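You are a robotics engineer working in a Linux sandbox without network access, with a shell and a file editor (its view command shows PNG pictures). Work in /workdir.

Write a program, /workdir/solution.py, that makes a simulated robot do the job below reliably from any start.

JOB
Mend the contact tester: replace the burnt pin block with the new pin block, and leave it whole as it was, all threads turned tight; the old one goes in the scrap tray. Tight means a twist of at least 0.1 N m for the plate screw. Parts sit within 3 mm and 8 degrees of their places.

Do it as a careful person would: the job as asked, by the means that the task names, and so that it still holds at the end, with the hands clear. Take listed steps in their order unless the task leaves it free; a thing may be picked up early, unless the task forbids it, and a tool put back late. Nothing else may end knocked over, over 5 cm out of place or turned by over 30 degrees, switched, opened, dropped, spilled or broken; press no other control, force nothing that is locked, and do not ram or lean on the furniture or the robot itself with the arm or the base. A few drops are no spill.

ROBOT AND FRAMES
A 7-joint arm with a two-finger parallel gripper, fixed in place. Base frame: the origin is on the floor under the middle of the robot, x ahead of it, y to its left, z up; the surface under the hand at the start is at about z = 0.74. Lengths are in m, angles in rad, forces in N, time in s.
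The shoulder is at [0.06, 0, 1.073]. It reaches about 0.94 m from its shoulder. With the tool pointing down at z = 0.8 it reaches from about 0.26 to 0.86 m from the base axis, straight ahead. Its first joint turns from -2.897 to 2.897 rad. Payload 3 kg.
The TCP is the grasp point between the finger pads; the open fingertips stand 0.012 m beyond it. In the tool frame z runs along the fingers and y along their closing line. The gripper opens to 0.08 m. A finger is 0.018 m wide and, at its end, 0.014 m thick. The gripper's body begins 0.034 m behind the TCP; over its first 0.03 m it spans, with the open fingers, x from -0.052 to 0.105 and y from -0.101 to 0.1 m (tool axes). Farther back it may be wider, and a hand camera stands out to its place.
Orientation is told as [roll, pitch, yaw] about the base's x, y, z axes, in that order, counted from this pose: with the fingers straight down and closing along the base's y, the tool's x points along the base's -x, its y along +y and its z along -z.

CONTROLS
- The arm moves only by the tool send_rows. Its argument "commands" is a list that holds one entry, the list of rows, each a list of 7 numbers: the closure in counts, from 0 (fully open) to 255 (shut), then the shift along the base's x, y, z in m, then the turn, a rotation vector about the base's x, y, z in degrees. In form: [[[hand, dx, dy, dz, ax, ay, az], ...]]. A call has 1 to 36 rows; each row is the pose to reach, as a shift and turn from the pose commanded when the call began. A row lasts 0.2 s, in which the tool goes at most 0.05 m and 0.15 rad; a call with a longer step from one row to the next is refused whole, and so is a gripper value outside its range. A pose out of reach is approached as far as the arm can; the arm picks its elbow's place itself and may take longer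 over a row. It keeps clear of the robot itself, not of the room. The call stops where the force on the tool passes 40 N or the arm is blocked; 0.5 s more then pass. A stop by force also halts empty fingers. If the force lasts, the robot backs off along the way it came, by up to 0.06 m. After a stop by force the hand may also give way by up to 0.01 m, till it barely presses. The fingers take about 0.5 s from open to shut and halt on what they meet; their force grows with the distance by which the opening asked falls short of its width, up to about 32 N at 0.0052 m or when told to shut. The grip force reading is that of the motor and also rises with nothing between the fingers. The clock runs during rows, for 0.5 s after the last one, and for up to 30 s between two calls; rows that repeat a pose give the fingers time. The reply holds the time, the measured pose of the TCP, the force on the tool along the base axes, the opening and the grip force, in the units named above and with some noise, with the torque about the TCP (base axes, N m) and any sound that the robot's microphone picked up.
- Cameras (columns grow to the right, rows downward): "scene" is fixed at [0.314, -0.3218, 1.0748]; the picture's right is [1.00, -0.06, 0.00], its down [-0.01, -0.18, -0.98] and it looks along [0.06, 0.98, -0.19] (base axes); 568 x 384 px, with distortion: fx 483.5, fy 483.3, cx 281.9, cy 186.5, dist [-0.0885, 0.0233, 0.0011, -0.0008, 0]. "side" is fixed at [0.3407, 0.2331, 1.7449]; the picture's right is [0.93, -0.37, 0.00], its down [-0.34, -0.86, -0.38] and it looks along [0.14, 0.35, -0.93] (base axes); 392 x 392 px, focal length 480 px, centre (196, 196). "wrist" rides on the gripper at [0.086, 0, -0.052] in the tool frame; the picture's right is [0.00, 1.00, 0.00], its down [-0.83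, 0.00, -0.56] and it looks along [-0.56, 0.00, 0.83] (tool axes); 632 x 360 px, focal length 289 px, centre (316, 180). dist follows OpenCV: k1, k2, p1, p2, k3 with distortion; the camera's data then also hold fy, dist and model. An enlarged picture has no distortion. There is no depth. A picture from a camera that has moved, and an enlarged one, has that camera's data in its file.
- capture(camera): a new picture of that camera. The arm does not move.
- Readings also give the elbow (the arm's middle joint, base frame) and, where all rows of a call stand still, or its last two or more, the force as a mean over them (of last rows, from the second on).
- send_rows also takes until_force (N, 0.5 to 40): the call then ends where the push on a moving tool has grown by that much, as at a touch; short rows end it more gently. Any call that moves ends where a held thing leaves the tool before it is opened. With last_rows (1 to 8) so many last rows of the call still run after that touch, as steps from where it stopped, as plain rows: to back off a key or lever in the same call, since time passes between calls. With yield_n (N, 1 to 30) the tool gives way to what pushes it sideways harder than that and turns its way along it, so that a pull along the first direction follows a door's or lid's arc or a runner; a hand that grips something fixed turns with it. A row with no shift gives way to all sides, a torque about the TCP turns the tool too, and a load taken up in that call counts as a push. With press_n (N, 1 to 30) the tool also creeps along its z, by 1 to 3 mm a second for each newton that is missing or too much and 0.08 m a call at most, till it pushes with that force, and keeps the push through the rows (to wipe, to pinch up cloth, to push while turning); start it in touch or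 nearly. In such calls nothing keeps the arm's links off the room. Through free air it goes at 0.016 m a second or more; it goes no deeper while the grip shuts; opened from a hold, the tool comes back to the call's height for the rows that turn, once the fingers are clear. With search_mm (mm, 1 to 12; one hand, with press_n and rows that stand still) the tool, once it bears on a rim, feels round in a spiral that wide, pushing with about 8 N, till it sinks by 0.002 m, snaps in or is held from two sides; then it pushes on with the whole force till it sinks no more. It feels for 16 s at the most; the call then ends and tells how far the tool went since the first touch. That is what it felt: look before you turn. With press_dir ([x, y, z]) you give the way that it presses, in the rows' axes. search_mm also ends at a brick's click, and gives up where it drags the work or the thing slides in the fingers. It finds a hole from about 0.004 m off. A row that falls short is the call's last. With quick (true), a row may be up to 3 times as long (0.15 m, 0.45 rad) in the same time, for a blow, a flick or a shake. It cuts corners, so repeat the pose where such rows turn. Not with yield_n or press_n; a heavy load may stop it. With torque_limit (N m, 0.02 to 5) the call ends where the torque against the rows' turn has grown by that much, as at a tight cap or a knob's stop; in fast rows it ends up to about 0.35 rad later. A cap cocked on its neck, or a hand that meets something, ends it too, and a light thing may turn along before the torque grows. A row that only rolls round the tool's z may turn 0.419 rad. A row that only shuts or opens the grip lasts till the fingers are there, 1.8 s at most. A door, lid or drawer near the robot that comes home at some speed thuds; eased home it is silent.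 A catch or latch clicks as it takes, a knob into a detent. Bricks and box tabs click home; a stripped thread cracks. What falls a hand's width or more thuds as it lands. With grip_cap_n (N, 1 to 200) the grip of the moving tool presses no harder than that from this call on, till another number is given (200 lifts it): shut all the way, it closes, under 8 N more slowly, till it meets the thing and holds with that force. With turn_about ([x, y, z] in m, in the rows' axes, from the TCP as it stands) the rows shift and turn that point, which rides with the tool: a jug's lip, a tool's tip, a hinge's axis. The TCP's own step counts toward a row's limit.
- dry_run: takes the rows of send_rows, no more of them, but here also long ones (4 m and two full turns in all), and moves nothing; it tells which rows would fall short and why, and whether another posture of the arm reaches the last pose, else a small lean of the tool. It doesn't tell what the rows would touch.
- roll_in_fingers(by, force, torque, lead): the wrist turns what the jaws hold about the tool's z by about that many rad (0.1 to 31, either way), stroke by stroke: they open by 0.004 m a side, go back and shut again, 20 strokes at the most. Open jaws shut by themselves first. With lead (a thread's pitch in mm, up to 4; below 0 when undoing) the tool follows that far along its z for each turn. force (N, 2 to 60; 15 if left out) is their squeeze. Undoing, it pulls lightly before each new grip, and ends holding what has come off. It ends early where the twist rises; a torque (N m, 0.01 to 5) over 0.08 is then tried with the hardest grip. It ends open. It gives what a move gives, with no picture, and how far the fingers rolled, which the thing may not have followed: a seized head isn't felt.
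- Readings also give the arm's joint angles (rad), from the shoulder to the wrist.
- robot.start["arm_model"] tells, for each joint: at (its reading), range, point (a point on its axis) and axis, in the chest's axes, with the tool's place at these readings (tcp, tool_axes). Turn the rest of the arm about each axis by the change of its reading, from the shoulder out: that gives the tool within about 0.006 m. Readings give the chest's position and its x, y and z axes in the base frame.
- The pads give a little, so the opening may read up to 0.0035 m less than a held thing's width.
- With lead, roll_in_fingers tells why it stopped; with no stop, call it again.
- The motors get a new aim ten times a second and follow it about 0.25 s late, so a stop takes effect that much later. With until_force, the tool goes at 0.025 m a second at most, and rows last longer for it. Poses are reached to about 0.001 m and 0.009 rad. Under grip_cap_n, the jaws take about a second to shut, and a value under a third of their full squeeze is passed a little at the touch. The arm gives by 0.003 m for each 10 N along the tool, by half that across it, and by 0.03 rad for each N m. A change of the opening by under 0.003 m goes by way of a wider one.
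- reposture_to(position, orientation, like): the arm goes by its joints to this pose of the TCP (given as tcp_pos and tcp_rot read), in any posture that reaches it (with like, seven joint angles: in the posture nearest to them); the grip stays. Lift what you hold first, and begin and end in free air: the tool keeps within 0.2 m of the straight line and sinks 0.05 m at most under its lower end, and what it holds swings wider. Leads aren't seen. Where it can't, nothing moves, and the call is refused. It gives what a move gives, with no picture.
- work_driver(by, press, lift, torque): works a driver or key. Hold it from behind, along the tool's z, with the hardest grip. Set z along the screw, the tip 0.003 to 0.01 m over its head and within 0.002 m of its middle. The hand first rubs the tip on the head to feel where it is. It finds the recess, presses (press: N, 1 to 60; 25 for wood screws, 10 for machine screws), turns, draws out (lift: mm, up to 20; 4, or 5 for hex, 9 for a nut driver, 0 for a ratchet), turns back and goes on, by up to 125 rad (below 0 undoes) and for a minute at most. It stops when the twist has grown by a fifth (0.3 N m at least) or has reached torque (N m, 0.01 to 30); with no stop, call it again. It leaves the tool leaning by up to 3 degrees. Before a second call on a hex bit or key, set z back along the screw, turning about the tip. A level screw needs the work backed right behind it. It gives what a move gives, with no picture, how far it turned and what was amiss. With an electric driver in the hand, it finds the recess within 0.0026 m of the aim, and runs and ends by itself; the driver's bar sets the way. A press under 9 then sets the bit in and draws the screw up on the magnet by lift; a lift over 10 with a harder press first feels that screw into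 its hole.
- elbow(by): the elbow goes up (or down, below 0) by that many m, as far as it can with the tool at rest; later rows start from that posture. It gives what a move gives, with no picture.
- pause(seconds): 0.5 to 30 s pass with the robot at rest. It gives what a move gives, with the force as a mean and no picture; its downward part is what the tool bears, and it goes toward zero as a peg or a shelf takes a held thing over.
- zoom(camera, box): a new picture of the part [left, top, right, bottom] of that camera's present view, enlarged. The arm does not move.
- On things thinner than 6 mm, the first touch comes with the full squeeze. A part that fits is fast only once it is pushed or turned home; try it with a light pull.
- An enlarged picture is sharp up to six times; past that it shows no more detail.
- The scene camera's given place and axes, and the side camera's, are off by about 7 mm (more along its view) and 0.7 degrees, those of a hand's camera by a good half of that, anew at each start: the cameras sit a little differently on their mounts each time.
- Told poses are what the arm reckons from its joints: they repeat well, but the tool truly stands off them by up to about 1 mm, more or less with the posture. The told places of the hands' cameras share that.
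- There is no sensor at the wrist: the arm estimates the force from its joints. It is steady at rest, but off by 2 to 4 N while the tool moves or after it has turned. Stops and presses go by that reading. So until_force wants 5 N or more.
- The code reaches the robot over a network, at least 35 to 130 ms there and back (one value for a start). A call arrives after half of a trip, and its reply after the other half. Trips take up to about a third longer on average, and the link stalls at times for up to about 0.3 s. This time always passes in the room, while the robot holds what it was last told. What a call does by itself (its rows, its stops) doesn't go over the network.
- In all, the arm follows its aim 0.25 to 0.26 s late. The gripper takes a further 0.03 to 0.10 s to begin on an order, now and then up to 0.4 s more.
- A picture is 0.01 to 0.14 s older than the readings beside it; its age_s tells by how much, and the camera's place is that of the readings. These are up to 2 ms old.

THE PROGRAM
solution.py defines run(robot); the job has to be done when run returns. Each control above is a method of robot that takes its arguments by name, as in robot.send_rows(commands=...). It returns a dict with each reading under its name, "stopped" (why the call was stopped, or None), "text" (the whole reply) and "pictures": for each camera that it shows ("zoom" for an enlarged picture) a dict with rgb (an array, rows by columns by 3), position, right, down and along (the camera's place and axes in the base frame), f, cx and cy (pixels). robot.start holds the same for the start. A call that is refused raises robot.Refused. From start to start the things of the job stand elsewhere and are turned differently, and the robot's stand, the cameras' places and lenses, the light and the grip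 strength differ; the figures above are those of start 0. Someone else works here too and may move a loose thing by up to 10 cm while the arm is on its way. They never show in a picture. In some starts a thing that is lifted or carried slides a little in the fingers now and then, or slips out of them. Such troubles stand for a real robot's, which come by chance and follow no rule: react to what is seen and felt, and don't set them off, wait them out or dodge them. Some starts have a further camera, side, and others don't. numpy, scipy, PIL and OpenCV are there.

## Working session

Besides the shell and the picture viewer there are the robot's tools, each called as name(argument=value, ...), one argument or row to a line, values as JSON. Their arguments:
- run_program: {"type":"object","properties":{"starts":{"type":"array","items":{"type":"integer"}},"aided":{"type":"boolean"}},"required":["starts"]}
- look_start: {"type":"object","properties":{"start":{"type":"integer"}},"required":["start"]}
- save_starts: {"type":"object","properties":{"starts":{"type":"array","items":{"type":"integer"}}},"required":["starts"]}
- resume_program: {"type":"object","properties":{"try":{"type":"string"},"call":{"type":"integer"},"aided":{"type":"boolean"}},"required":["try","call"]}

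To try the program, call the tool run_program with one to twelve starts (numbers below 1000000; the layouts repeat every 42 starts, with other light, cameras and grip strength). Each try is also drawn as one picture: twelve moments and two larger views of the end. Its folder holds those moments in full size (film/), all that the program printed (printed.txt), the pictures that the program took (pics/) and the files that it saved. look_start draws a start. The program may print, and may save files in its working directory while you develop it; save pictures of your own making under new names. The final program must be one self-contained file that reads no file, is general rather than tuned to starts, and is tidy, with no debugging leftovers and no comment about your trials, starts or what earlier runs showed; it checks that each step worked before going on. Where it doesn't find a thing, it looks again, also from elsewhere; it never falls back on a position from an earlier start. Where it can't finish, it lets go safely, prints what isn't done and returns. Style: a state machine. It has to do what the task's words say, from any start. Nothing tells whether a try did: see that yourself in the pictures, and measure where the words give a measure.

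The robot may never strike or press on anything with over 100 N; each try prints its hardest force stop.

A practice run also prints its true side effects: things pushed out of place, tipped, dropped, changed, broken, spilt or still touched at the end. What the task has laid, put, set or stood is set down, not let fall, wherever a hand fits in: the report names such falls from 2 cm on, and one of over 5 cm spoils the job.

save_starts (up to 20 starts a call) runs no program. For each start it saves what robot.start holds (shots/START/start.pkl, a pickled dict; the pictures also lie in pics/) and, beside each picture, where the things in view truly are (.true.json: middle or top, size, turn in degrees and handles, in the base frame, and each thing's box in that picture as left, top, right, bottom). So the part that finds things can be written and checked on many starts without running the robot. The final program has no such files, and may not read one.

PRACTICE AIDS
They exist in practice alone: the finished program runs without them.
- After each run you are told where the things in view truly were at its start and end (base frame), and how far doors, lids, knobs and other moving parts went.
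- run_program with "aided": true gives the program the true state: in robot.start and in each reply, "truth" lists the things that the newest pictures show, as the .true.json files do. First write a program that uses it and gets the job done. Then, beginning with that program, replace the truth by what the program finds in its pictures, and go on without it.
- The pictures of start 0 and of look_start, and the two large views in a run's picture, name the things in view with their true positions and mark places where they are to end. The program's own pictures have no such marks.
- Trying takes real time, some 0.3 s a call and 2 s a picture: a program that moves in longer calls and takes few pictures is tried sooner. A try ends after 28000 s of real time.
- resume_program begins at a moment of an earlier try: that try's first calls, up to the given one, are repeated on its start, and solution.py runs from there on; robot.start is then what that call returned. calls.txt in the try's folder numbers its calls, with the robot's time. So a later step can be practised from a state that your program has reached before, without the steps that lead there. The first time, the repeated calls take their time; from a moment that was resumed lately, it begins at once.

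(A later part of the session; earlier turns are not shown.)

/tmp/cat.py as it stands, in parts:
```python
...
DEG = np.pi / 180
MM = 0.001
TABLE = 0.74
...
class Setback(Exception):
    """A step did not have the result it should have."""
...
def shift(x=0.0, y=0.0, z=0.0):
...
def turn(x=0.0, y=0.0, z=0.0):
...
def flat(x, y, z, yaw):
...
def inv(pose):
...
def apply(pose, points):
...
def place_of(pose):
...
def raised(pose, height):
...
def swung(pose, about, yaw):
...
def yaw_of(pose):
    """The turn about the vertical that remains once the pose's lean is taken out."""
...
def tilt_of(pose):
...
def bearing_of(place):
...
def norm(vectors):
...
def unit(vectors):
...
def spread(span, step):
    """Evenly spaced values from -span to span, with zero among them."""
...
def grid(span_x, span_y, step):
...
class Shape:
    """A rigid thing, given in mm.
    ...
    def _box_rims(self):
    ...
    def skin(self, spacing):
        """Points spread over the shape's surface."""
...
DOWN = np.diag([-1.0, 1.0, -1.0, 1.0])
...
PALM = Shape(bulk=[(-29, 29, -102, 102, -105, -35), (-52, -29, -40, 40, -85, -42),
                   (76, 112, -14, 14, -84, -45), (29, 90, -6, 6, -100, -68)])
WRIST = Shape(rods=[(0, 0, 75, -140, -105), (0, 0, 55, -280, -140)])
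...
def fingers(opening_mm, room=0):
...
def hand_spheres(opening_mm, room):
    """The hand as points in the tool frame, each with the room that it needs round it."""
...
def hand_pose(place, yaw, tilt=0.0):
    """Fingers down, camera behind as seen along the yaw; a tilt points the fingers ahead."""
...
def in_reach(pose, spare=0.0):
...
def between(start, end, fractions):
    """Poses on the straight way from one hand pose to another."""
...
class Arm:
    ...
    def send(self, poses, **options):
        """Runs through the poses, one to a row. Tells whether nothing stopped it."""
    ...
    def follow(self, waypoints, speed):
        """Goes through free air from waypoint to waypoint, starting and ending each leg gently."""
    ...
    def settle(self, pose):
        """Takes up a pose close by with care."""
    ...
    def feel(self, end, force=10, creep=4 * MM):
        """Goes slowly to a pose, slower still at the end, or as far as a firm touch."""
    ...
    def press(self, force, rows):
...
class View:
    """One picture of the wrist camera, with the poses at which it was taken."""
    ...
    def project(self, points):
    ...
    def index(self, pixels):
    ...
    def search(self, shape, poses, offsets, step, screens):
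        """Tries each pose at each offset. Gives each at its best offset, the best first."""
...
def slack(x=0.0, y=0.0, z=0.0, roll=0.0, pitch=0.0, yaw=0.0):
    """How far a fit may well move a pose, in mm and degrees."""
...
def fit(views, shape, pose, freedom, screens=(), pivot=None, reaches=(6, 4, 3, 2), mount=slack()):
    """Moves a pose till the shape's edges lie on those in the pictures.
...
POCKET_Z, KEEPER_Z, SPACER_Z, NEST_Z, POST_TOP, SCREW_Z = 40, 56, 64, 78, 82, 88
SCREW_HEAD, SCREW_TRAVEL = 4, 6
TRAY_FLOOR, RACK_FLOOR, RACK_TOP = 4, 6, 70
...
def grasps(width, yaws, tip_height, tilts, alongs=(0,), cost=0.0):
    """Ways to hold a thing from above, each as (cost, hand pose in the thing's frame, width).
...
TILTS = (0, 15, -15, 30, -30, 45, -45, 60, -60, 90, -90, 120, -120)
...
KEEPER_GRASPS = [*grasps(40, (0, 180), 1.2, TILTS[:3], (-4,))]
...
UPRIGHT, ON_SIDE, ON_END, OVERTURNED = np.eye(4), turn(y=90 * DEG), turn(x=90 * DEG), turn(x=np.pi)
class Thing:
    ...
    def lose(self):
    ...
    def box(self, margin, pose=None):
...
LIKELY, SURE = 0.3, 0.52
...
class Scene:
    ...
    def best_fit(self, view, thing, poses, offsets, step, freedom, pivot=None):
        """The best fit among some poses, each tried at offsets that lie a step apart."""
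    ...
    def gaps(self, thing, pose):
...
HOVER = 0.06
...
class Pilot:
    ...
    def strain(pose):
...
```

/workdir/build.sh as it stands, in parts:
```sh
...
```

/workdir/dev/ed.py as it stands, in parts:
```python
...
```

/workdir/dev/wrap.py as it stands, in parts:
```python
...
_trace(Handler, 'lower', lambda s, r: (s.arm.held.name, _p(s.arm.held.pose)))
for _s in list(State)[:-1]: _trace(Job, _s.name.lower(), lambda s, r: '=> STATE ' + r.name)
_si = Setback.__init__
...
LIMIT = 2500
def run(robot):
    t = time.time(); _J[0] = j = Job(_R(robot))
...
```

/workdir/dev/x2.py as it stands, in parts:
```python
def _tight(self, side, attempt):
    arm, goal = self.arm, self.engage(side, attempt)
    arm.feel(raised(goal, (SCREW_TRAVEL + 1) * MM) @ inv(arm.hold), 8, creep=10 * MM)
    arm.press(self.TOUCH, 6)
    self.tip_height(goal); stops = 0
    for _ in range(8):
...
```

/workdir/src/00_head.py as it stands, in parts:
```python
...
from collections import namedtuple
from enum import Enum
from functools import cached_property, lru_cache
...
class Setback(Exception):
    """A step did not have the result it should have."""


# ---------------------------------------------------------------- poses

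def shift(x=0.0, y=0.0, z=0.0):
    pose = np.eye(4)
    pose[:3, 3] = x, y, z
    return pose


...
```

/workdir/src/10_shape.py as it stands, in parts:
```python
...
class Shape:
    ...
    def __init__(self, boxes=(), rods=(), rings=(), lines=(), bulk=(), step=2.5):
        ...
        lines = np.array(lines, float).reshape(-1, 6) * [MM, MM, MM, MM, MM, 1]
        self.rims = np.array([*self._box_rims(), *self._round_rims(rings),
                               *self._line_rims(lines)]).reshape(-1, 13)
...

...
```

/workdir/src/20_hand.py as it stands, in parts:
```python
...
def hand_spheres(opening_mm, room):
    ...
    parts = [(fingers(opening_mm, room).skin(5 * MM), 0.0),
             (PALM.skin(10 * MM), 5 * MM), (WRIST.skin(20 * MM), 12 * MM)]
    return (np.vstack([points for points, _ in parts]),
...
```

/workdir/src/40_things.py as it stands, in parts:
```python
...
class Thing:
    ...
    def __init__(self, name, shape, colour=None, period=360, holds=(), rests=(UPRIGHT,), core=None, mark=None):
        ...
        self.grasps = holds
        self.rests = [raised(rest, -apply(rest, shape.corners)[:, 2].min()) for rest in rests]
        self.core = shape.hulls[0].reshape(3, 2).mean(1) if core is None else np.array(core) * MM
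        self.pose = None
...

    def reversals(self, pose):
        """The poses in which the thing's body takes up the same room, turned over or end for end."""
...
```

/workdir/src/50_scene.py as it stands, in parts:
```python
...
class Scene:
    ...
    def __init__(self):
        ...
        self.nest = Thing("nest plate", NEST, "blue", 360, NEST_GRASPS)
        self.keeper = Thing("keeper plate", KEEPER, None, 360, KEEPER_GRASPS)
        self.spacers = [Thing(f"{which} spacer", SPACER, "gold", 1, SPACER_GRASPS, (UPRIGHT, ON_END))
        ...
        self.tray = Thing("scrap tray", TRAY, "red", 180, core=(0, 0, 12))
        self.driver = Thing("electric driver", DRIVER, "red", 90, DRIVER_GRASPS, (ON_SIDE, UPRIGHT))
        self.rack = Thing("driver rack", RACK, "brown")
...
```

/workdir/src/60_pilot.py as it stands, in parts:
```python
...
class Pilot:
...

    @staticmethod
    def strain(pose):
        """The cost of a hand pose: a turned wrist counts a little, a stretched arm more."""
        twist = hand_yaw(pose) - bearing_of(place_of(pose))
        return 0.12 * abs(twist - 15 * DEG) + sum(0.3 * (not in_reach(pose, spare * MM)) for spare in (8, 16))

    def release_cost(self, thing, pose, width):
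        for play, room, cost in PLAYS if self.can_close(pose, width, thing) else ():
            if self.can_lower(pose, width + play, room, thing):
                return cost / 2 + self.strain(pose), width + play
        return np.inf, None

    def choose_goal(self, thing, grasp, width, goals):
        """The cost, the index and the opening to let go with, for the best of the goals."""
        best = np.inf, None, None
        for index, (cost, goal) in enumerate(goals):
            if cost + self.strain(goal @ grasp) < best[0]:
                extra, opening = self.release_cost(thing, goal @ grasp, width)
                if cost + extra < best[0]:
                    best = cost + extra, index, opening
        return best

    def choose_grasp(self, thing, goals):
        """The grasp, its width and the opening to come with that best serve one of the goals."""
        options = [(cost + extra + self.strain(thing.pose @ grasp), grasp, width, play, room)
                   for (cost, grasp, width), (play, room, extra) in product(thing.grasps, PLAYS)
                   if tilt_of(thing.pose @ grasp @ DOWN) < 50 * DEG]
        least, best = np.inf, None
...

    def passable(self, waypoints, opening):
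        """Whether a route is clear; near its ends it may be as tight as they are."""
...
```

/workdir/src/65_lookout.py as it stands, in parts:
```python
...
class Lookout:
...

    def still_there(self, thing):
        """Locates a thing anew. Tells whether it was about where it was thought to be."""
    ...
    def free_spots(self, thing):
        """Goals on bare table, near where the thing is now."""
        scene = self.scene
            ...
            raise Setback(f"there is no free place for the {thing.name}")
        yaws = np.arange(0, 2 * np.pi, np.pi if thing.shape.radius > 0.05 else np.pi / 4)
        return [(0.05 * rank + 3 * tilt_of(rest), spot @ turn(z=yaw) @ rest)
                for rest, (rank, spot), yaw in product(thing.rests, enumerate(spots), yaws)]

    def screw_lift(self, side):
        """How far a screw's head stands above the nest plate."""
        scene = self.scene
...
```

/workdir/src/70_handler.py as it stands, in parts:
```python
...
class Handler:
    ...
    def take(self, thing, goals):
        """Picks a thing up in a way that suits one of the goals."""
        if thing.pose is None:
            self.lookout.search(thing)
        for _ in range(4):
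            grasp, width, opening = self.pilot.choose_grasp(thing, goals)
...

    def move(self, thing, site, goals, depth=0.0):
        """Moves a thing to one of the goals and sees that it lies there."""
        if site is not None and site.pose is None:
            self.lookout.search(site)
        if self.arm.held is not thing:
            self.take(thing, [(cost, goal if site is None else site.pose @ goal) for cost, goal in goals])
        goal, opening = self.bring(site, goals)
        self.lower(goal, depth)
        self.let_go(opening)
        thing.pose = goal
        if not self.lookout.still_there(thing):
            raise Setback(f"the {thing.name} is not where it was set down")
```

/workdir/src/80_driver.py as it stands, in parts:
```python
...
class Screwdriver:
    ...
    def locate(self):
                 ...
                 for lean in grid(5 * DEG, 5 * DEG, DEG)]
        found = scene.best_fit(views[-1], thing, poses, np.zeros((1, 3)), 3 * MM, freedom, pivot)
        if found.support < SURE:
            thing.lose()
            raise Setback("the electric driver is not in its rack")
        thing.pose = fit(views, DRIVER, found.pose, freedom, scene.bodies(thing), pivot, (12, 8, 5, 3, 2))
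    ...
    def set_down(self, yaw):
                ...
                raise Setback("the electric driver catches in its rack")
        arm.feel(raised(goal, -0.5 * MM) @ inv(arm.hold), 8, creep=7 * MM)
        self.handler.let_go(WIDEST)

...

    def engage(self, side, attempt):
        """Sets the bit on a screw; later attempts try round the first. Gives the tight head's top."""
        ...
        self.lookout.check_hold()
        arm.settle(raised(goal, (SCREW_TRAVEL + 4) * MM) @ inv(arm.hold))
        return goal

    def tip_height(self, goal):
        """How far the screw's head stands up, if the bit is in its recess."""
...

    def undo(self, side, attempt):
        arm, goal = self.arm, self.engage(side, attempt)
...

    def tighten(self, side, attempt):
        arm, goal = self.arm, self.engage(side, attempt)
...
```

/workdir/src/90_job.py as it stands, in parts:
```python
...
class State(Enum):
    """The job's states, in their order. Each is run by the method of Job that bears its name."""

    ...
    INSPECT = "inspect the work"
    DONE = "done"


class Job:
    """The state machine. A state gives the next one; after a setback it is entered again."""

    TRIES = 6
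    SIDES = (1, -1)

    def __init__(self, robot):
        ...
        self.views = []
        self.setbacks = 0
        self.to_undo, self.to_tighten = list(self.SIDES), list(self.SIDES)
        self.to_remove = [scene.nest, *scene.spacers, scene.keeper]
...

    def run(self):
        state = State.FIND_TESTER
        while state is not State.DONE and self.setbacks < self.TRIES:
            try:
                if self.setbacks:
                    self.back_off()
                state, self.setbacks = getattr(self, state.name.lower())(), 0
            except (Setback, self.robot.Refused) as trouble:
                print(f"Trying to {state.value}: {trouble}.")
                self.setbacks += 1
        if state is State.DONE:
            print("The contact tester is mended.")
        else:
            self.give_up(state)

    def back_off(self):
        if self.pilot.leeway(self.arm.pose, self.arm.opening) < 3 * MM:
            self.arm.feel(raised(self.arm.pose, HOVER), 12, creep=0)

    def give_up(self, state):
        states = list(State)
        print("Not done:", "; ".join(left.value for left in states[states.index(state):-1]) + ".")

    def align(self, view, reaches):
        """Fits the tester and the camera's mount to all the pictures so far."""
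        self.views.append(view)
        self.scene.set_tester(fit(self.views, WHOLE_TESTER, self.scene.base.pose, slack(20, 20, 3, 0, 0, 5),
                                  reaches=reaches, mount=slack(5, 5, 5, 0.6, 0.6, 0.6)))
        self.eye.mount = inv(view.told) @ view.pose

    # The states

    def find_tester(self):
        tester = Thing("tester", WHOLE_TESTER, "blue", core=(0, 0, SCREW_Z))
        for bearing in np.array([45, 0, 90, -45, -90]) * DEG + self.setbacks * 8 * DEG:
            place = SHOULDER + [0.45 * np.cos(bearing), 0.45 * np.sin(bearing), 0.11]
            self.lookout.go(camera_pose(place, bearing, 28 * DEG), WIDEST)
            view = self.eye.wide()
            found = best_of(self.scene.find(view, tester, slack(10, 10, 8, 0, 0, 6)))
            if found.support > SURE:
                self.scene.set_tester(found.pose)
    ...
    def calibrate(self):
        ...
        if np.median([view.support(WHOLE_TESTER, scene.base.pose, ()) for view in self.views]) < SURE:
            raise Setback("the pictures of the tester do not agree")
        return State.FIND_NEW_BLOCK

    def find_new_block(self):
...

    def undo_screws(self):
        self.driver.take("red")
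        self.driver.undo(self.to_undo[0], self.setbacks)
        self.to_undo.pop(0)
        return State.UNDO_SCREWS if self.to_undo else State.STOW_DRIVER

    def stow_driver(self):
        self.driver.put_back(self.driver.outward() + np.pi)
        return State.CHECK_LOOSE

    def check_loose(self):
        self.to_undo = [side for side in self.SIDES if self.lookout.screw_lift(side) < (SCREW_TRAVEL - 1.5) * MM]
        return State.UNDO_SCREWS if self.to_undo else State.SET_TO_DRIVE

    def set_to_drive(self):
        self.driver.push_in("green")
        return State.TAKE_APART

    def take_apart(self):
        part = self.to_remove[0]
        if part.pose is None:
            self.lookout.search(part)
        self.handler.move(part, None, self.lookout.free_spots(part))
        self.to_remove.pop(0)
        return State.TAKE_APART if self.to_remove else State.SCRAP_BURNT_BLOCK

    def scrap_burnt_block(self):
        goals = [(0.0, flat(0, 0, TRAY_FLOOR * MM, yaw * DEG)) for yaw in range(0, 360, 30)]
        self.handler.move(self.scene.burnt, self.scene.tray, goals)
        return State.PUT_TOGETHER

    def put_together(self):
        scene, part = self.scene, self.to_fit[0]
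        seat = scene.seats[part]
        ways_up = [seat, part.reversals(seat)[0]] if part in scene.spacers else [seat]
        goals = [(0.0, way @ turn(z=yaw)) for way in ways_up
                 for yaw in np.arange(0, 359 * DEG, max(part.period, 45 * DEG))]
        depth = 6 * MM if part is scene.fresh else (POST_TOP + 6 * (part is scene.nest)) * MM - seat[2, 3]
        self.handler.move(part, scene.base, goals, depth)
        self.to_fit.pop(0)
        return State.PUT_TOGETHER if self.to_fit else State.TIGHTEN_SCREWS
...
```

View /workdir/pics/a.png

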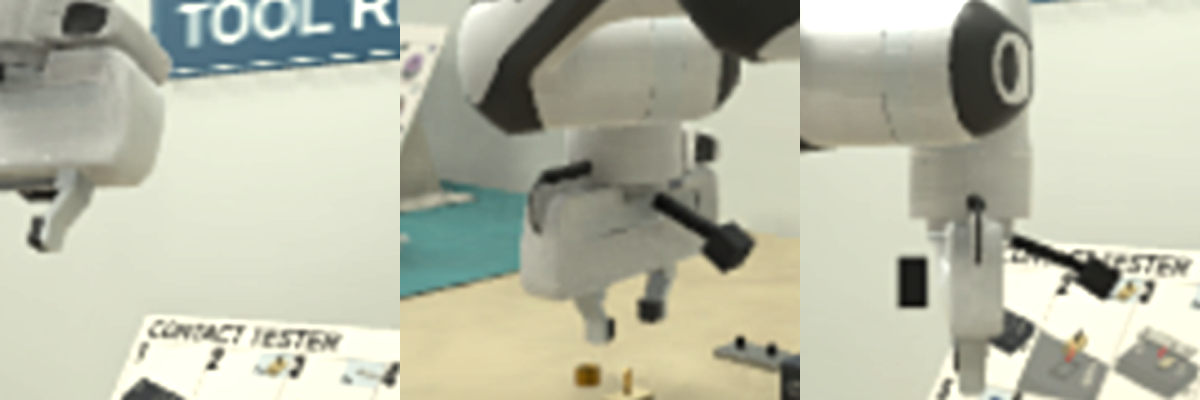

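```bash
cd /workdir/dev && cp -r ../src /tmp/src_020 && python - <<'E'
from ed import *
sub('00',('''    """A step did not have the result it should have."""
''','''    """A step did not have the result it should have."""


class Awkward(Setback):
    """A thing lies so that no grasp serves."""

    def __init__(self, thing):
        super().__init__(f"there is no way to take hold of the {thing.name} as it lies")
        self.thing = thing
'''))
sub('10',('''        self.rims = np.array([*self._box_rims()''','''        self.holes = np.unique(rings[:, :2], axis=0)
        self.rims = np.array([*self._box_rims()'''))
cut('20','PALM = ','WRIST = ','''PALM = Shape(bulk=[(-22, 22, -102, 102, -60, -35), (-29, 29, -102, 102, -105, -60),
                   (-52, -29, -40, 40, -90, -50), (76, 112, -14, 14, -84, -45), (29, 90, -6, 6, -100, -68)])
''')
sub('40',('''        self.rests = [raised(rest, -apply(rest, shape.corners)[:, 2].min()) for rest in rests]
''','''        self.rests = [self.resting(rest) for rest in rests]
'''),('''    def reversals(self, pose):''','''    def resting(self, turned):
        return raised(turned, -apply(turned, self.shape.corners)[:, 2].min())

    def reversals(self, pose):'''))
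sub('50',('KEEPER, None, 360, KEEPER_GRASPS)','KEEPER, None, 360, KEEPER_GRASPS, (UPRIGHT, ON_END))'))
cut('60','    def choose_grasp','    def passable','''    @staticmethod
    def from_above(thing, pose):
        return [entry for entry in thing.grasps if tilt_of(pose @ entry[1] @ DOWN) < 50 * DEG]

    def can_take(self, thing, pose, play, room):
        """Whether the fingers could get at a thing that lay in this pose."""
        return any(self.can_lower(pose @ grasp, width + play, room, thing)
                   and self.can_close(pose @ grasp, width, thing) for _, grasp, width in self.from_above(thing, pose))

    def choose_grasp(self, thing, goals):
        """The grasp, its width and the opening to come with that best serve one of the goals."""
        options = [(cost + extra + self.strain(thing.pose @ grasp), grasp, width, play, room)
                   for (cost, grasp, width), (play, room, extra) in product(self.from_above(thing, thing.pose), PLAYS)]
        least, best = np.inf, None
        for cost, grasp, width, play, room in sorted(options, key=lambda option: option[0]):
            if cost + min(extra for extra, _ in goals) >= least:
                break
            pose = thing.pose @ grasp
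            if self.can_lower(pose, width + play, room) and self.can_close(pose, width, thing):
                cost += self.choose_goal(thing, grasp, width, goals)[0]
                if cost < least:
                    least, best = cost, (grasp, width, width + play)
        if best is None:
            raise Awkward(thing)
        return best

''')
cut('65','        yaws = np.arange(0, 2 * np.pi, np.pi if','    def screw_lift','''        yaws = np.arange(0, 2 * np.pi, np.pi if thing.shape.radius > 0.05 else np.pi / 4)
        rests = [*thing.rests, thing.resting(turn(x=25 * DEG)), thing.resting(turn(y=25 * DEG))]
        return [(0.05 * rank + 3 * tilt_of(rest), spot @ turn(z=yaw) @ rest)
                for rest, (rank, spot), yaw in product(sorted(rests, key=tilt_of), enumerate(spots), yaws)]

''')
sub('65',('"""Goals on bare table, near where the thing is now."""','"""Goals on bare table, near where the thing is now. Let go of aslant, it rocks upright."""'),
('''    def still_there(self, thing):''','''    def know(self, *things):
        for thing in things:
            if thing is not None and thing.pose is None:
                self.search(thing)

    def still_there(self, thing):'''))
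sub('70',('''        if thing.pose is None:
            self.lookout.search(thing)
''',''))
cut('70','    def move(self',None,'''    def move(self, thing, site, goals, depth=0.0):
        """Moves a thing to one of the goals. Tells whether it is then seen to lie there."""
        self.lookout.know(site, thing)
        if self.arm.held is not thing:
            self.take(thing, [(cost, goal if site is None else site.pose @ goal) for cost, goal in goals])
        goal, opening = self.bring(site, goals)
        self.lower(goal, depth)
        self.let_go(opening)
        thing.pose = goal
        return self.lookout.still_there(thing) and (not depth or norm(place_of(thing.pose) - place_of(goal)) < 2.5 * MM)

    def park(self, thing):
        """Moves a thing to a free place on the table. Tells whether it is then seen to lie there."""
        self.lookout.know(thing)
        return self.move(thing, None, self.lookout.free_spots(thing))

    def unload(self):
        """Sets the held thing down on whatever is under it."""
        arm = self.arm
        arm.feel(raised(arm.pose, TABLE - arm.held.box(0)[:, 2].min()), 8, creep=0.1)
        self.let_go(self.width + 8 * MM)


''')
sub('80',('''        found = scene.best_fit(views[-1], thing, poses, np.zeros((1, 3)), 3 * MM, freedom, pivot)
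        if found.support < SURE:
            thing.lose()
''','''        for yaws in ([0], spread(45 * DEG, 5 * DEG)):
            found = scene.best_fit(views[-1], thing, [pose @ turn(z=yaw) for pose, yaw in product(poses, yaws)],
                                   np.zeros((1, 3)), 3 * MM, freedom, pivot)
            if found.support > SURE + 0.15:
                break
        if found.support < SURE:
            thing.lose()
'''),
('''        arm.feel(raised(goal, -0.5 * MM) @ inv(arm.hold), 8, creep=7 * MM)
''','''        arm.feel(raised(goal, 0.5 * MM) @ inv(arm.hold), 8, creep=7 * MM)
        arm.send([raised(arm.pose, MM)] * 2)
'''),
('''        if thing.pose is None:
            self.lookout.search(thing)
''','''        self.lookout.know(thing)
'''),
('''        arm.settle(raised(goal, (SCREW_TRAVEL + 4) * MM) @ inv(arm.hold))
''','''        arm.settle(raised(goal, (SCREW_TRAVEL + 4) * MM) @ inv(arm.hold))
        arm.feel(raised(goal, lift + MM) @ inv(arm.hold), 8, creep=10 * MM)
        arm.press(self.TOUCH, 6)
'''),
('def engage(self, side, attempt):','def engage(self, side, lift, attempt):'),
('''self.engage(side, attempt)
        arm.feel(raised(goal, 1 * MM) @ inv(arm.hold), 8, creep=10 * MM)
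        arm.press(self.TOUCH, 6)
''','''self.engage(side, lift, attempt)
'''),('def undo(self, side, attempt):','def undo(self, side, lift, attempt):'))
cut('80','    def tighten',None,'''    def drive(self, start):
        """Runs the driver for 4 s, turning along a little to feel the twist. Tells whether it ran freely."""
        aim, tip = self.arm.aim, place_of(self.thing.pose)
        start, yaw = raised(start, aim[2, 3] - start[2, 3]), yaw_of(aim @ inv(start))
        return self.arm.send([swung(start, tip, yaw - 0.1 * DEG * row) for row in range(1, 21)],
                             press_n=self.RUN, press_dir=[0, 0, -1], torque_limit=self.TIGHT)

    def tighten(self, side, lift, attempt):
        """Drives a screw in till it has stalled three times running, with the twist of a tight screw."""
        arm, goal = self.arm, self.engage(side, lift, attempt)
        start, height, stalls = arm.aim, self.tip_height(goal), []
        for _ in range(9):
            stalls = [] if self.drive(start) else [*stalls, arm.stopped]
            before, height = height, self.tip_height(goal)
            if len(stalls) == 3 or not stalls and before - height < MM:
                break
        self.handler.lift(25 * MM)
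        if height > 2.5 * MM:
            raise Setback("the screw did not go down")
        if len(stalls) < 3 or not any("torque" in reason for reason in stalls):
            raise Setback("the screw did not come tight")

    def strokes(self, part):
        """Pushes that take a part toward open ground, each as the tip's start and end; short ways first."""
        pose, middle = part.pose, part.middle()
        level = min(pose[:3, :3].T, key=lambda axis: abs(axis[2]))
        frame = flat(*middle[:2], part.box(0)[:, 2].min() + 4 * MM, np.arctan2(level[1], level[0]))
        half = np.abs(apply(inv(frame), part.box(0))).max(0)
        holes = sorted((apply(pose, (*hole, part.core[2])) for hole in part.shape.holes if abs(pose[2, 2]) > 0.6),
                       key=lambda hole: norm(hole - middle))

        def moved(way):
            return frame @ shift(*way) @ inv(frame) @ pose

        for way in sorted(grid(0.1, 0.1, 0.025), key=lambda way: np.abs(way).sum())[1:]:
            if self.scene.gaps(part, moved(way)).min() > 18 * MM and self.pilot.can_take(part, moved(way), *PLAYS[0][:2]):
                for leg in np.diag(way)[way != 0]:
                    if all(self.scene.gaps(part, moved(leg * share)).min() > 0 for share in (0.3, 0.6, 1)):
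                        behind = apply(frame, -np.sign(leg) * (half + 8 * MM))
                        for start in [behind, *holes]:
                            yield start, start + frame[:3, :3] @ (leg + 5 * MM * np.sign(leg))

    def rake(self, part):
        """Pushes a part that the fingers cannot get at with the tip of the held driver."""
        arm, pilot = self.arm, self.pilot
        for stroke in self.strokes(part):
            for lean, yaw in product(np.arange(0, 35, 10) * DEG, spread(np.pi, 30 * DEG)):
                start, end = (flat(*tip, bearing_of(tip)) @ turn(y=-lean) @ turn(z=yaw) @ inv(arm.hold) for tip in stroke)
                if all(in_reach(pose, 10 * MM) and pilot.leeway(pose, arm.opening, part) > MM
                       for pose in (raised(start, HOVER), *between(start, end, (0, 0.5, 1)), raised(end, HOVER))):
                    pilot.travel(raised(start, HOVER))
                    if self.lookout.still_there(part):
                        arm.feel(start, 8, creep=25 * MM)
                        part.lose()
                        arm.feel(raised(end, arm.aim[2, 3] - end[2, 3]), 10)
                        self.handler.lift(HOVER)
                    return
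        raise Setback(f"there is no way to get at the {part.name}")


''')
sub('90',('''    DONE = "done"
''','''    DONE = "done"
    RAKE_PART = "push a part out into the open"
    TURN_PART = "set a part down the right way"
'''),('''"""The job's states, in their order. Each is run by the method of Job that bears its name."""''',
'''"""The job's states in their order, then the detours. Each is run by Job's method of that name."""'''),
('''    TRIES = 6
''','''    TRIES, MOST_STEPS = 6, 70
'''),
('''        self.setbacks = 0
        self.to_undo''','''        self.stage, self.awkward, self.setbacks = State.FIND_TESTER, None, 0
        self.tight_heads, self.lifts = {}, dict.fromkeys(self.SIDES, 0.0)
        self.to_undo'''))
cut('90','    def run(self):','    def align','''    def run(self):
        state = self.stage
        for _ in range(self.MOST_STEPS):
            state = self.step(state)
            if state is State.DONE:
                print("The contact tester is mended.")
                return
            if self.setbacks == self.TRIES:
                break
        self.give_up()

    def step(self, state):
        if state not in (State.RAKE_PART, State.TURN_PART):
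            self.stage = state
        try:
            if self.setbacks:
                self.back_off()
            state, self.setbacks = getattr(self, state.name.lower())(), 0
        except (Setback, self.robot.Refused) as trouble:
            print(f"Trying to {state.value}: {trouble}.")
            self.setbacks += 1
            if isinstance(trouble, Awkward) and trouble.thing is not self.scene.driver:
                self.awkward = trouble.thing
                return State.TURN_PART if state is self.stage and self.is_handy() else State.RAKE_PART
        return state

    def is_handy(self):
        return self.pilot.can_take(self.awkward, self.awkward.pose, *PLAYS[1][:2])

    def back_off(self):
        if self.pilot.leeway(self.arm.pose, self.arm.opening) < 3 * MM:
            self.arm.feel(raised(self.arm.pose, HOVER), 12, creep=0)

    def give_up(self):
        """Lets go as safely as it can, and tells what is left undone."""
        def put_away():
            if self.arm.held is self.scene.driver:
                self.driver.put_back(self.driver.first_yaw)
            else:
                self.handler.park(self.arm.held)

        for way in (self.back_off, put_away, self.handler.unload):
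            if self.arm.held or way == self.back_off:
                with suppress(Setback, self.robot.Refused):
                    way()
        states = list(State)
        left = states[states.index(self.stage):states.index(State.DONE)]
        print("Not done:", "; ".join(state.value for state in left) + ".")

    def measure_lifts(self):
        self.lifts = {side: self.lookout.screw_lift(side) - self.tight_heads[side] for side in self.SIDES}

    def is_scrapped(self):
        x, y, z = np.abs(apply(inv(self.scene.tray.pose), self.scene.burnt.middle())) / MM
        return x < 35 and y < 28 and z < 24

''')
sub('00',('from enum import Enum','from contextlib import suppress\nfrom enum import Enum'))
sub('90',('''do not agree")
''','''do not agree")
        self.tight_heads = {side: self.lookout.screw_lift(side) for side in self.SIDES}
'''))
cut('90','    def undo_screws','def run(robot)','''    def undo_screws(self):
        side = self.to_undo[0]
        self.driver.take("red")
        self.driver.undo(side, self.lifts[side], self.setbacks)
        self.to_undo.pop(0)
        return State.UNDO_SCREWS if self.to_undo else State.STOW_DRIVER

    def stow_driver(self):
        self.driver.put_back(self.driver.outward() + np.pi)
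        return State.CHECK_LOOSE

    def check_loose(self):
        self.measure_lifts()
        self.to_undo = [side for side in self.SIDES if self.lifts[side] < (SCREW_TRAVEL - 1.2) * MM]
        return State.UNDO_SCREWS if self.to_undo else State.SET_TO_DRIVE

    def set_to_drive(self):
        self.driver.push_in("green")
        return State.TAKE_APART

    def take_apart(self):
        part = self.to_remove[0]
        if not self.handler.park(part):
            raise Setback(f"the {part.name} is not where it was set down")
        self.to_remove.pop(0)
        return State.TAKE_APART if self.to_remove else State.SCRAP_BURNT_BLOCK

    def scrap_burnt_block(self):
        burnt, tray = self.scene.burnt, self.scene.tray
        goals = [(3 * tilt_of(rest), flat(0, 0, TRAY_FLOOR * MM, yaw * DEG) @ rest)
                 for rest, yaw in product(burnt.rests, range(0, 360, 30))]
        try:
            self.handler.move(burnt, tray, goals)
        except Awkward:
            if not self.is_scrapped():
                raise
        if not self.is_scrapped():
            raise Setback("the burnt pin block is not in the tray")
        return State.PUT_TOGETHER if self.to_fit else State.INSPECT

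    def put_together(self):
        scene, part = self.scene, self.to_fit[0]
        seat = scene.seats[part]
        ways_up = [seat, part.reversals(seat)[0]] if part in scene.spacers else [seat]
        goals = [(0.0, way @ turn(z=yaw)) for way in ways_up
                 for yaw in np.arange(0, 359 * DEG, max(part.period, 45 * DEG))]
        depth = 6 * MM if part is scene.fresh else (POST_TOP + 6 * (part is scene.nest)) * MM - seat[2, 3]
        if not self.handler.move(part, scene.base, goals, depth):
            raise Setback(f"the {part.name} does not sit in its place")
        self.to_fit.pop(0)
        return State.PUT_TOGETHER if self.to_fit else State.TIGHTEN_SCREWS

    def tighten_screws(self):
        side = self.to_tighten[0]
        self.driver.take("green")
        self.driver.tighten(side, self.lifts[side], self.setbacks)
        self.to_tighten.pop(0)
        return State.TIGHTEN_SCREWS if self.to_tighten else State.RETURN_DRIVER

    def return_driver(self):
        self.driver.turn_to(self.driver.first_yaw)
        return State.INSPECT

    def inspect(self):
        scene = self.scene
        self.measure_lifts()
        self.to_tighten = [side for side in self.SIDES if self.lifts[side] > 0.8 * MM]
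        if self.to_tighten:
            return State.TIGHTEN_SCREWS
        self.lookout.know(scene.tray)
        self.lookout.face(scene.tray.middle(), yaw_of(scene.bench), 15 * DEG, 0.25)
        for thing in (scene.tray, scene.burnt):
            self.lookout.still_there(thing)
        if not self.is_scrapped():
            return State.SCRAP_BURNT_BLOCK
        self.lookout.overview(*FRONT)
        return State.DONE

    def rake_part(self):
        self.lookout.know(self.awkward)
        if self.arm.held is self.scene.driver and self.is_handy():
            self.driver.put_back(self.driver.outward() + np.pi)
            return self.stage
        self.driver.take("green")
        self.driver.rake(self.awkward)
        return State.RAKE_PART

    def turn_part(self):
        self.handler.park(self.awkward)
        return self.stage


''')
E
cd ..; sed -i 's/for _s in list(State)\[:-1\]/for _s in set(State) - {State.DONE}/' dev/wrap.py; ./build.sh
```

```text
built
```

```bash
cd /workdir/dev; cat > t11.py <<'E'
from lib import *
class A: held=None; opening=.042
def setup(run,n):
    v,S=load(run,n); a=A(); P=Pilot(S,a); return v,S,a,P,Screwdriver(S,a,None,P,None,None)
def rk(S,a,P,D,part):
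    for i in range(5):
        t=time.time(); a.held=S.driver; a.hold=inv(hand_pose((0,0,.199),np.pi,28*DEG))
        if P.can_take(part,part.pose,*PLAYS[1][:2]): print('handy'); return
        for st in D.strokes(part):
            ok=None
            for lean, yaw in product(np.arange(0, 35, 10) * DEG, spread(np.pi, 30 * DEG)):
                start, end = (flat(*tip, bearing_of(tip)) @ turn(y=-lean) @ turn(z=yaw) @ inv(a.hold) for tip in st)
                if all(in_reach(pose, 10 * MM) and P.leeway(pose, a.opening, part) > MM for pose in (raised(start, HOVER), *between(start, end, (0, 0.5, 1)), raised(end, HOVER))): ok=lean/DEG,yaw/DEG;break
            print(apply(inv(S.base.pose),st).ravel()/MM,ok,'%.1f'%(time.time()-t))
            if ok: d=st[1]-st[0]; part.pose=shift(*(d-5*MM*unit(d)))@part.pose; break
        else: print('none'); return
v,S,a,P,D=setup('019_start38',52); rk(S,a,P,D,S.fresh)
a.held=None; g=P.choose_grasp(S.fresh,[(0,S.base.pose@S.seats[S.fresh]@turn(z=y)) for y in (0,np.pi)]); print(six(g[0]@DOWN),g[1:])
v,S,a,P,D=setup('019_start4',80)
for vv in (-127,-110,-95,-86):
    S.nest.pose=S.base.pose@shift(0,vv*MM,0); print(vv); rk(S,a,P,D,S.nest)
# lying parts
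rng=np.random.default_rng(0)
for run,n in (('019_start38',52),('019_start37',58)):
  for nm in ('fresh','spacer'):
    v,S,a,P,D=setup(run,n); part=S.fresh if nm=='fresh' else S.spacers[0]; seat=S.seats[part]
    if nm=='spacer': S.keeper.pose=S.base.pose@S.seats[S.keeper]
    ways=[seat,part.reversals(seat)[0]] if nm=='spacer' else [seat]
    goals=[(0.,S.base.pose@w@turn(z=y)) for w in ways for y in np.arange(0,359*DEG,max(part.period,45*DEG))]
    rests=[*part.rests,part.resting(turn(x=25*DEG)),part.resting(turn(y=25*DEG))]
    fs=[(3*tilt_of(r),S.base.pose@shift(-.2,-.22,0)@turn(z=y)@r) for r in sorted(rests,key=tilt_of) for k in range(4) for y in np.arange(8)*np.pi/4]
    for ri,rest in list(enumerate(part.rests))[1:]:
        o=[]
        for yaw in range(10,360,45):
            part.pose=S.base.pose@flat(-.2,-.2,0,yaw*DEG)@rest; t=time.time()
            try: P.choose_grasp(part,goals); r='D'
            except Awkward:
                try: g=P.choose_grasp(part,fs); r='T%.0f'%(tilt_of(fs[P.choose_goal(part,g[0],g[1],fs)[1]][1])/DEG)
                except Awkward: r='X'
            o.append(r+'(%.0fs)'%(time.time()-t))
        print(run,nm,ri,*o)
E
python t11.py
```

```text
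noneTraceback (most recent call last):
  File "/workdir/dev/t11.py", line 18, in <module>
    a.held=None; g=P.choose_grasp(S.fresh,[(0,S.base.pose@S.seats[S.fresh]@turn(z=y)) for y in (0,np.pi)]); print(six(g[0]@DOWN),g[1:])
                   ~~~~~~~~~~~~~~^^^^^^^^^^^^^^^^^^^^^^^^^^^^^^^^^^^^^^^^^^^^^^^^^^^^^^^^^^^^^^^^^^^^^^^^^
  File "/tmp/cat.py", line 1083, in choose_grasp
    raise Awkward(thing)
lib.Awkward: there is no way to take hold of the new pin block as it lies
```

```bash
cd /workdir/dev; cat > t12.py <<'E'
from lib import *
class A: held=None; opening=.042
v,S=load('019_start38',52); P=Pilot(S,A()); p=S.fresh; B=S.base.pose
for t in S.things: print(t.name, None if t.pose is None else six(inv(B)@t.pose).round())
for dv in (0,-10,-20,-25,-30,-40):
    print(dv,[ (du,sum(P.can_take(p,B@shift(du*MM,dv*MM)@inv(B)@p.pose,*pl[:2]) for pl in PLAYS), round(S.gaps(p,B@shift(du*MM,dv*MM)@inv(B)@p.pose).min()/MM)) for du in (-25,-50,-75,-100)])
E
python t12.py
```

```text
tester [0. 0. 0. 0. 0. 0.]
nest plate [  -0. -130.   -1.    0.    0.   -0.]
keeper plate [  -1. -230.   -1.    0.    0.   -0.]
first spacer [ 160. -150.   -1.    0.    0.   -0.]
second spacer [-160. -110.   -1.    0.    0.   -0.]
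burnt pin block [201. -59.   3.  -0.  -0. -94.]
new pin block [  70.  122.   -0.    1.    1. -176.]
scrap tray [201. -59.  -1.   0.   0. 176.]
electric driver [203.  70.   5.  -1.  -1. -89.]
driver rack [203.  70.  -1.   0.   0.  -0.]
screw stand [-196.   32.   -1.   -0.   -0. -179.]
leaflet [-95. 248.   0.  60.   1.   2.]
0 [(-25, 0, 48), (-50, 0, 48), (-75, 0, 48), (-100, 0, 48)]
-10 [(-25, 0, 38), (-50, 0, 38), (-75, 0, 38), (-100, 0, 38)]
-20 [(-25, 0, 28), (-50, 0, 28), (-75, 0, 28), (-100, 0, 28)]
-25 [(-25, 0, 23), (-50, 0, 23), (-75, 0, 23), (-100, 0, 23)]
-30 [(-25, 0, 18), (-50, 0, 18), (-75, 0, 18), (-100, 0, 18)]
-40 [(-25, 0, 8), (-50, 0, 8), (-75, 0, 8), (-100, 0, 8)]
```

```bash
cd /workdir/dev; cat >> t12.py <<'E'
for dv in (-15,-25,-40,-47):
  pose=B@shift(-50*MM,dv*MM)@inv(B)@p.pose
  for tilt in (0,5,10,15,20,25,30):
   for yaw,sg in ((90,-1),(270,1)):
    c,g,w=next(grasps(24,(yaw,),7,(sg*tilt,),(11,)))
    h=pose@g
    if in_reach(h,2*MM):
        pts,need=hand_spheres(38,5); r=S.room(apply(h,pts),p)-need
        print(dv,yaw,tilt,'clr %.1f'%(r.min()/MM),pts[r.argmin()]/MM, apply(inv(B)@h,pts[r.argmin()])/MM)
E
python t12.py | tail -n +19
```

```text
-15 90 30 clr -7.5 [ -53.03   53.03 -105.  ] [79.48  0.79 85.73]
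-15 270 30 clr -24.7 [112.   14.  -64.5] [ 15.37 -34.12  20.28]
-25 90 25 clr -4.6 [-52.  10. -50.] [34.78 18.21 44.29]
-25 270 25 clr -23.5 [ 94.  14. -45.] [ 13.59 -19.15  21.48]
-25 90 30 clr -7.0 [-52. -40. -50.] [-14.91  12.95  37.98]
-25 270 30 clr -24.0 [ 94.    14.   -54.75] [ 13.91 -23.71  21.01]
-40 90 15 clr -6.7 [-16. -51. -18.] [-29.38  47.01  33.26]
-40 270 15 clr -10.8 [112.    -4.67 -45.  ] [ 33.2  -48.53  34.19]
-40 90 20 clr -8.1 [-16. -51. -18.] [-29.29  45.94  31.88]
-40 270 20 clr -17.8 [103.  14. -45.] [ 14.1  -42.15  27.09]
-40 90 25 clr -9.7 [-16. -51. -18.] [-29.21  45.04  30.31]
-40 270 25 clr -23.5 [ 94.  14. -45.] [ 13.59 -34.15  21.48]
-40 90 30 clr -10.7 [-16. -51. -18.] [-29.14  44.31  28.55]
-40 270 30 clr -23.3 [ 94.   -14.   -54.75] [ 41.84 -36.73  21.28]
-47 90 15 clr -11.5 [-15. -45. -10.] [-23.54  43.53  25.87]
-47 270 15 clr -11.5 [ 15.  45. -10.] [-23.54  43.53  25.87]
-47 90 20 clr -11.9 [-15. -45. -10.] [-23.5   43.1   24.79]
-47 270 20 clr -14.8 [ 94.  14. -45.] [ 13.47 -40.74  30.24]
-47 90 25 clr -12.8 [-15. -45. -14.] [-23.38  41.09  27.19]
-47 270 25 clr -20.8 [ 94. -14. -45.] [ 41.51 -39.17  21.74]
-47 90 30 clr -14.3 [-15. -45. -14.] [-23.34  40.62  25.67]
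-47 270 30 clr -23.3 [ 76.  14. -45.] [ 12.46 -25.3   21.74]
```

```bash
cd /workdir/dev; python - <<'E'
from ed import *
sub('20',('(PALM.skin(10 * MM), 5 * MM)','(PALM.skin(10 * MM), 4 * MM)'))
cut('40','TILTS = ','DRIVER_GRASPS','''TILTS = (0, *np.outer((8, 15, 25, 35, 45, 55, 65, 75, 90, 105, 120, 135), (1, -1)).flat)
NEST_GRASPS = [*grasps(58, (0, 180), 1.5, TILTS[:5], (-6,)), *grasps(58, (0, 180), 5, TILTS[:7], (-6,), 0.5)]
KEEPER_GRASPS = [*grasps(40, (0, 180), 1.2, TILTS[:5], (-4,)), *grasps(40, (0, 180), 3, TILTS[:7], (-4,), 0.5)]
SPACER_GRASPS = [*grasps(20, range(0, 360, 45), 1.5, TILTS), *grasps(20, range(0, 360, 45), 5, TILTS[:5], cost=0.5)]
BLOCK_GRASPS = [grasp for tip_height, cost in [(2, 0.0), (7.5, 0.1)] for grasp in
                [*grasps(24, (90, 270), tip_height, TILTS, (0, 6, -6, 11, -11), cost),
                 *grasps(36, (0, 180), tip_height, TILTS, (0, 6, -6), cost + 0.3)]]
''')
E
python t12.py | sed -n 13,18p; python t11.py
```

```text
0 [(-25, 0, 48), (-50, 0, 48), (-75, 0, 48), (-100, 0, 48)]
-10 [(-25, 0, 38), (-50, 0, 38), (-75, 0, 38), (-100, 0, 38)]
-20 [(-25, 0, 28), (-50, 0, 28), (-75, 0, 28), (-100, 0, 28)]
-25 [(-25, 0, 23), (-50, 0, 23), (-75, 0, 23), (-100, 0, 23)]
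-30 [(-25, 0, 18), (-50, 0, 18), (-75, 0, 18), (-100, 0, 18)]
-40 [(-25, 0, 8), (-50, 0, 8), (-75, 0, 8), (-100, 0, 8)]
noneTraceback (most recent call last):
  File "/workdir/dev/t11.py", line 18, in <module>
    a.held=None; g=P.choose_grasp(S.fresh,[(0,S.base.pose@S.seats[S.fresh]@turn(z=y)) for y in (0,np.pi)]); print(six(g[0]@DOWN),g[1:])
                   ~~~~~~~~~~~~~~^^^^^^^^^^^^^^^^^^^^^^^^^^^^^^^^^^^^^^^^^^^^^^^^^^^^^^^^^^^^^^^^^^^^^^^^^
  File "/tmp/cat.py", line 1083, in choose_grasp
    raise Awkward(thing)
lib.Awkward: there is no way to take hold of the new pin block as it lies
```

```bash
cd /workdir/dev; cat > t12.py <<'E'
from lib import *
class A: held=None; opening=.042
v,S=load('019_start38',52); P=Pilot(S,A()); p=S.fresh; B=S.base.pose
for du,dv in product((-30,-50,-75,-100),(-15,-25,-32)):
  pose=B@shift(du*MM,dv*MM)@inv(B)@p.pose; res=[]
  for tilt in range(10,45,2):
    c,g,w=next(grasps(24,(90,),7.5,(-tilt,),(11,)))
    h=pose@g
    if in_reach(h,2*MM):
        pts,need=hand_spheres(32,2.5); r=S.room(apply(h,pts),p)-need
        res.append((round(r.min()/MM,1),tilt,pts[r.argmin()]/MM, apply(inv(B)@h,pts[r.argmin()])/MM))
  print(du,dv,*(max(res,key=lambda r:r[0]) if res else []))
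E
python t12.py
```

```text
-30 -15 -2.5 26 [ -72.44   19.41 -105.  ] [ 66.86 -14.26  83.84]
-30 -25 0.1 20 [-52. -20. -50.] [24.64 18.32 50.06]
-30 -32 -3.0 18 [-52.  30. -80.] [74.83  6.39 81.11]
-50 -15 -5.0 26 [ -64.95   37.5  -105.  ] [64.39 -6.29 87.35]
-50 -25 -2.0 22 [-52. -10. -50.] [14.7  18.07 47.97]
-50 -32 0.1 18 [-52.  40. -80.] [64.8   7.1  81.21]
-75 -15 -3.2 28 [-52. -40. -50.] [-39.99  23.57  40.84]
-75 -25 -4.1 24 [-52.  10. -50.] [ 9.74 18.61 45.92]
-75 -32 0.2 20 [-13.5  -45.5  -22.25] [-48.92  55.18  37.29]
-100 -15 -8.2 32 [ -53.03  -53.03 -105.  ] [-76.14  -8.88  81.79]
-100 -25 -4.6 28 [-52.  40. -50.] [14.81 19.23 41.6 ]
-100 -32 -3.1 22 [-52. -40. -60.] [-65.04   5.12  56.92]
```

```bash
cd /workdir; cat > dev/x3.py <<'E'

def run(robot):
    _J[0] = j = Job(robot); out = []
    for yaw in (0, 90, -62):
        j.arm.follow([hand_pose((0.36, 0.2, 1.0), yaw * DEG)], 0.15)
        p = robot.start['pictures']['scene']; d = np.array([0.36, 0.2, 1.08]) - p['position']
        c = np.array([d @ p['right'], d @ p['down']]) / (d @ p['along']) * p['f'] + [p['cx'], p['cy']]
        out.append((robot.zoom(camera='scene', box=[int(c[0] - 130), max(0, int(c[1] - 100)), int(c[0] + 130), int(c[1] + 100)])['pictures']['zoom'], j.arm.pose))
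    pickle.dump(out, open('hand.pkl', 'wb'))
E
./build.sh dev/x3.py
```

```text
built
```

run_program(
  starts=[0],
)

```text
start 0: the program ran to its end; ended at 13 s after 6 calls; force stops 0; side effects: none; picture: runs/022_start0/film.png
truly, at the start (base frame, m): new pin block middle [0.287, 0.607, 0.758], turned 144.0 degrees; keeper plate middle [0.514, 0.578, 0.8], turned -45.0 degrees; brass spacer middle [0.463, 0.629, 0.811], turned -45.0 degrees; brass spacer middle [0.565, 0.527, 0.811], turned -45.0 degrees; nest plate middle [0.514, 0.578, 0.831], turned -45.0 degrees; burnt pin block middle [0.53, 0.561, 0.798], turned -45.0 degrees; scrap tray top [0.613, 0.394, 0.744], turned -49.0 degrees
truly, at the end (base frame, m): new pin block middle [0.287, 0.607, 0.758], turned 144.0 degrees; keeper plate middle [0.514, 0.578, 0.8], turned -45.0 degrees; brass spacer middle [0.463, 0.629, 0.811], turned -45.0 degrees; brass spacer middle [0.565, 0.527, 0.811], turned -45.0 degrees; nest plate middle [0.514, 0.578, 0.831], turned -45.0 degrees; burnt pin block middle [0.53, 0.561, 0.798], turned -45.0 degrees; scrap tray top [0.613, 0.394, 0.744], turned -49.0 degrees; scrap tray middle [0.613, 0.394, 0.752], turned -49.0 degrees
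```

```bash
cd /workdir/dev; cat > t13.py <<'E'
from lib import *
ims=[]
for pic,pose in pickle.load(open(glob.glob('/workdir/runs/022*/hand.pkl')[0],'rb')):
    v=View(pic,np.eye(4),0,.08); im=np.clip(pic['rgb'][...,::-1]*1.4,0,255).astype(np.uint8).copy()
    F=fingers(80); pose=fit([v],Shape([(-9,9,s*47-7,s*47+7,-6,11) for s in (1,-1)],step=1),pose,slack(6,0,6),reaches=(24,16,10,6,4))
    for sh in (PALM,WRIST,F):
        for b in sh.hulls:
            c=v.project(apply(pose,list(product(*b.reshape(3,2))))).round().astype(np.int32)
            cv2.polylines(im,[cv2.convexHull(c)],True,(255,0,255),1)
    ims.append(im)
sheet(ims); print(im.shape)
E
python t13.py
```

```text
(383, 568, 3)
```

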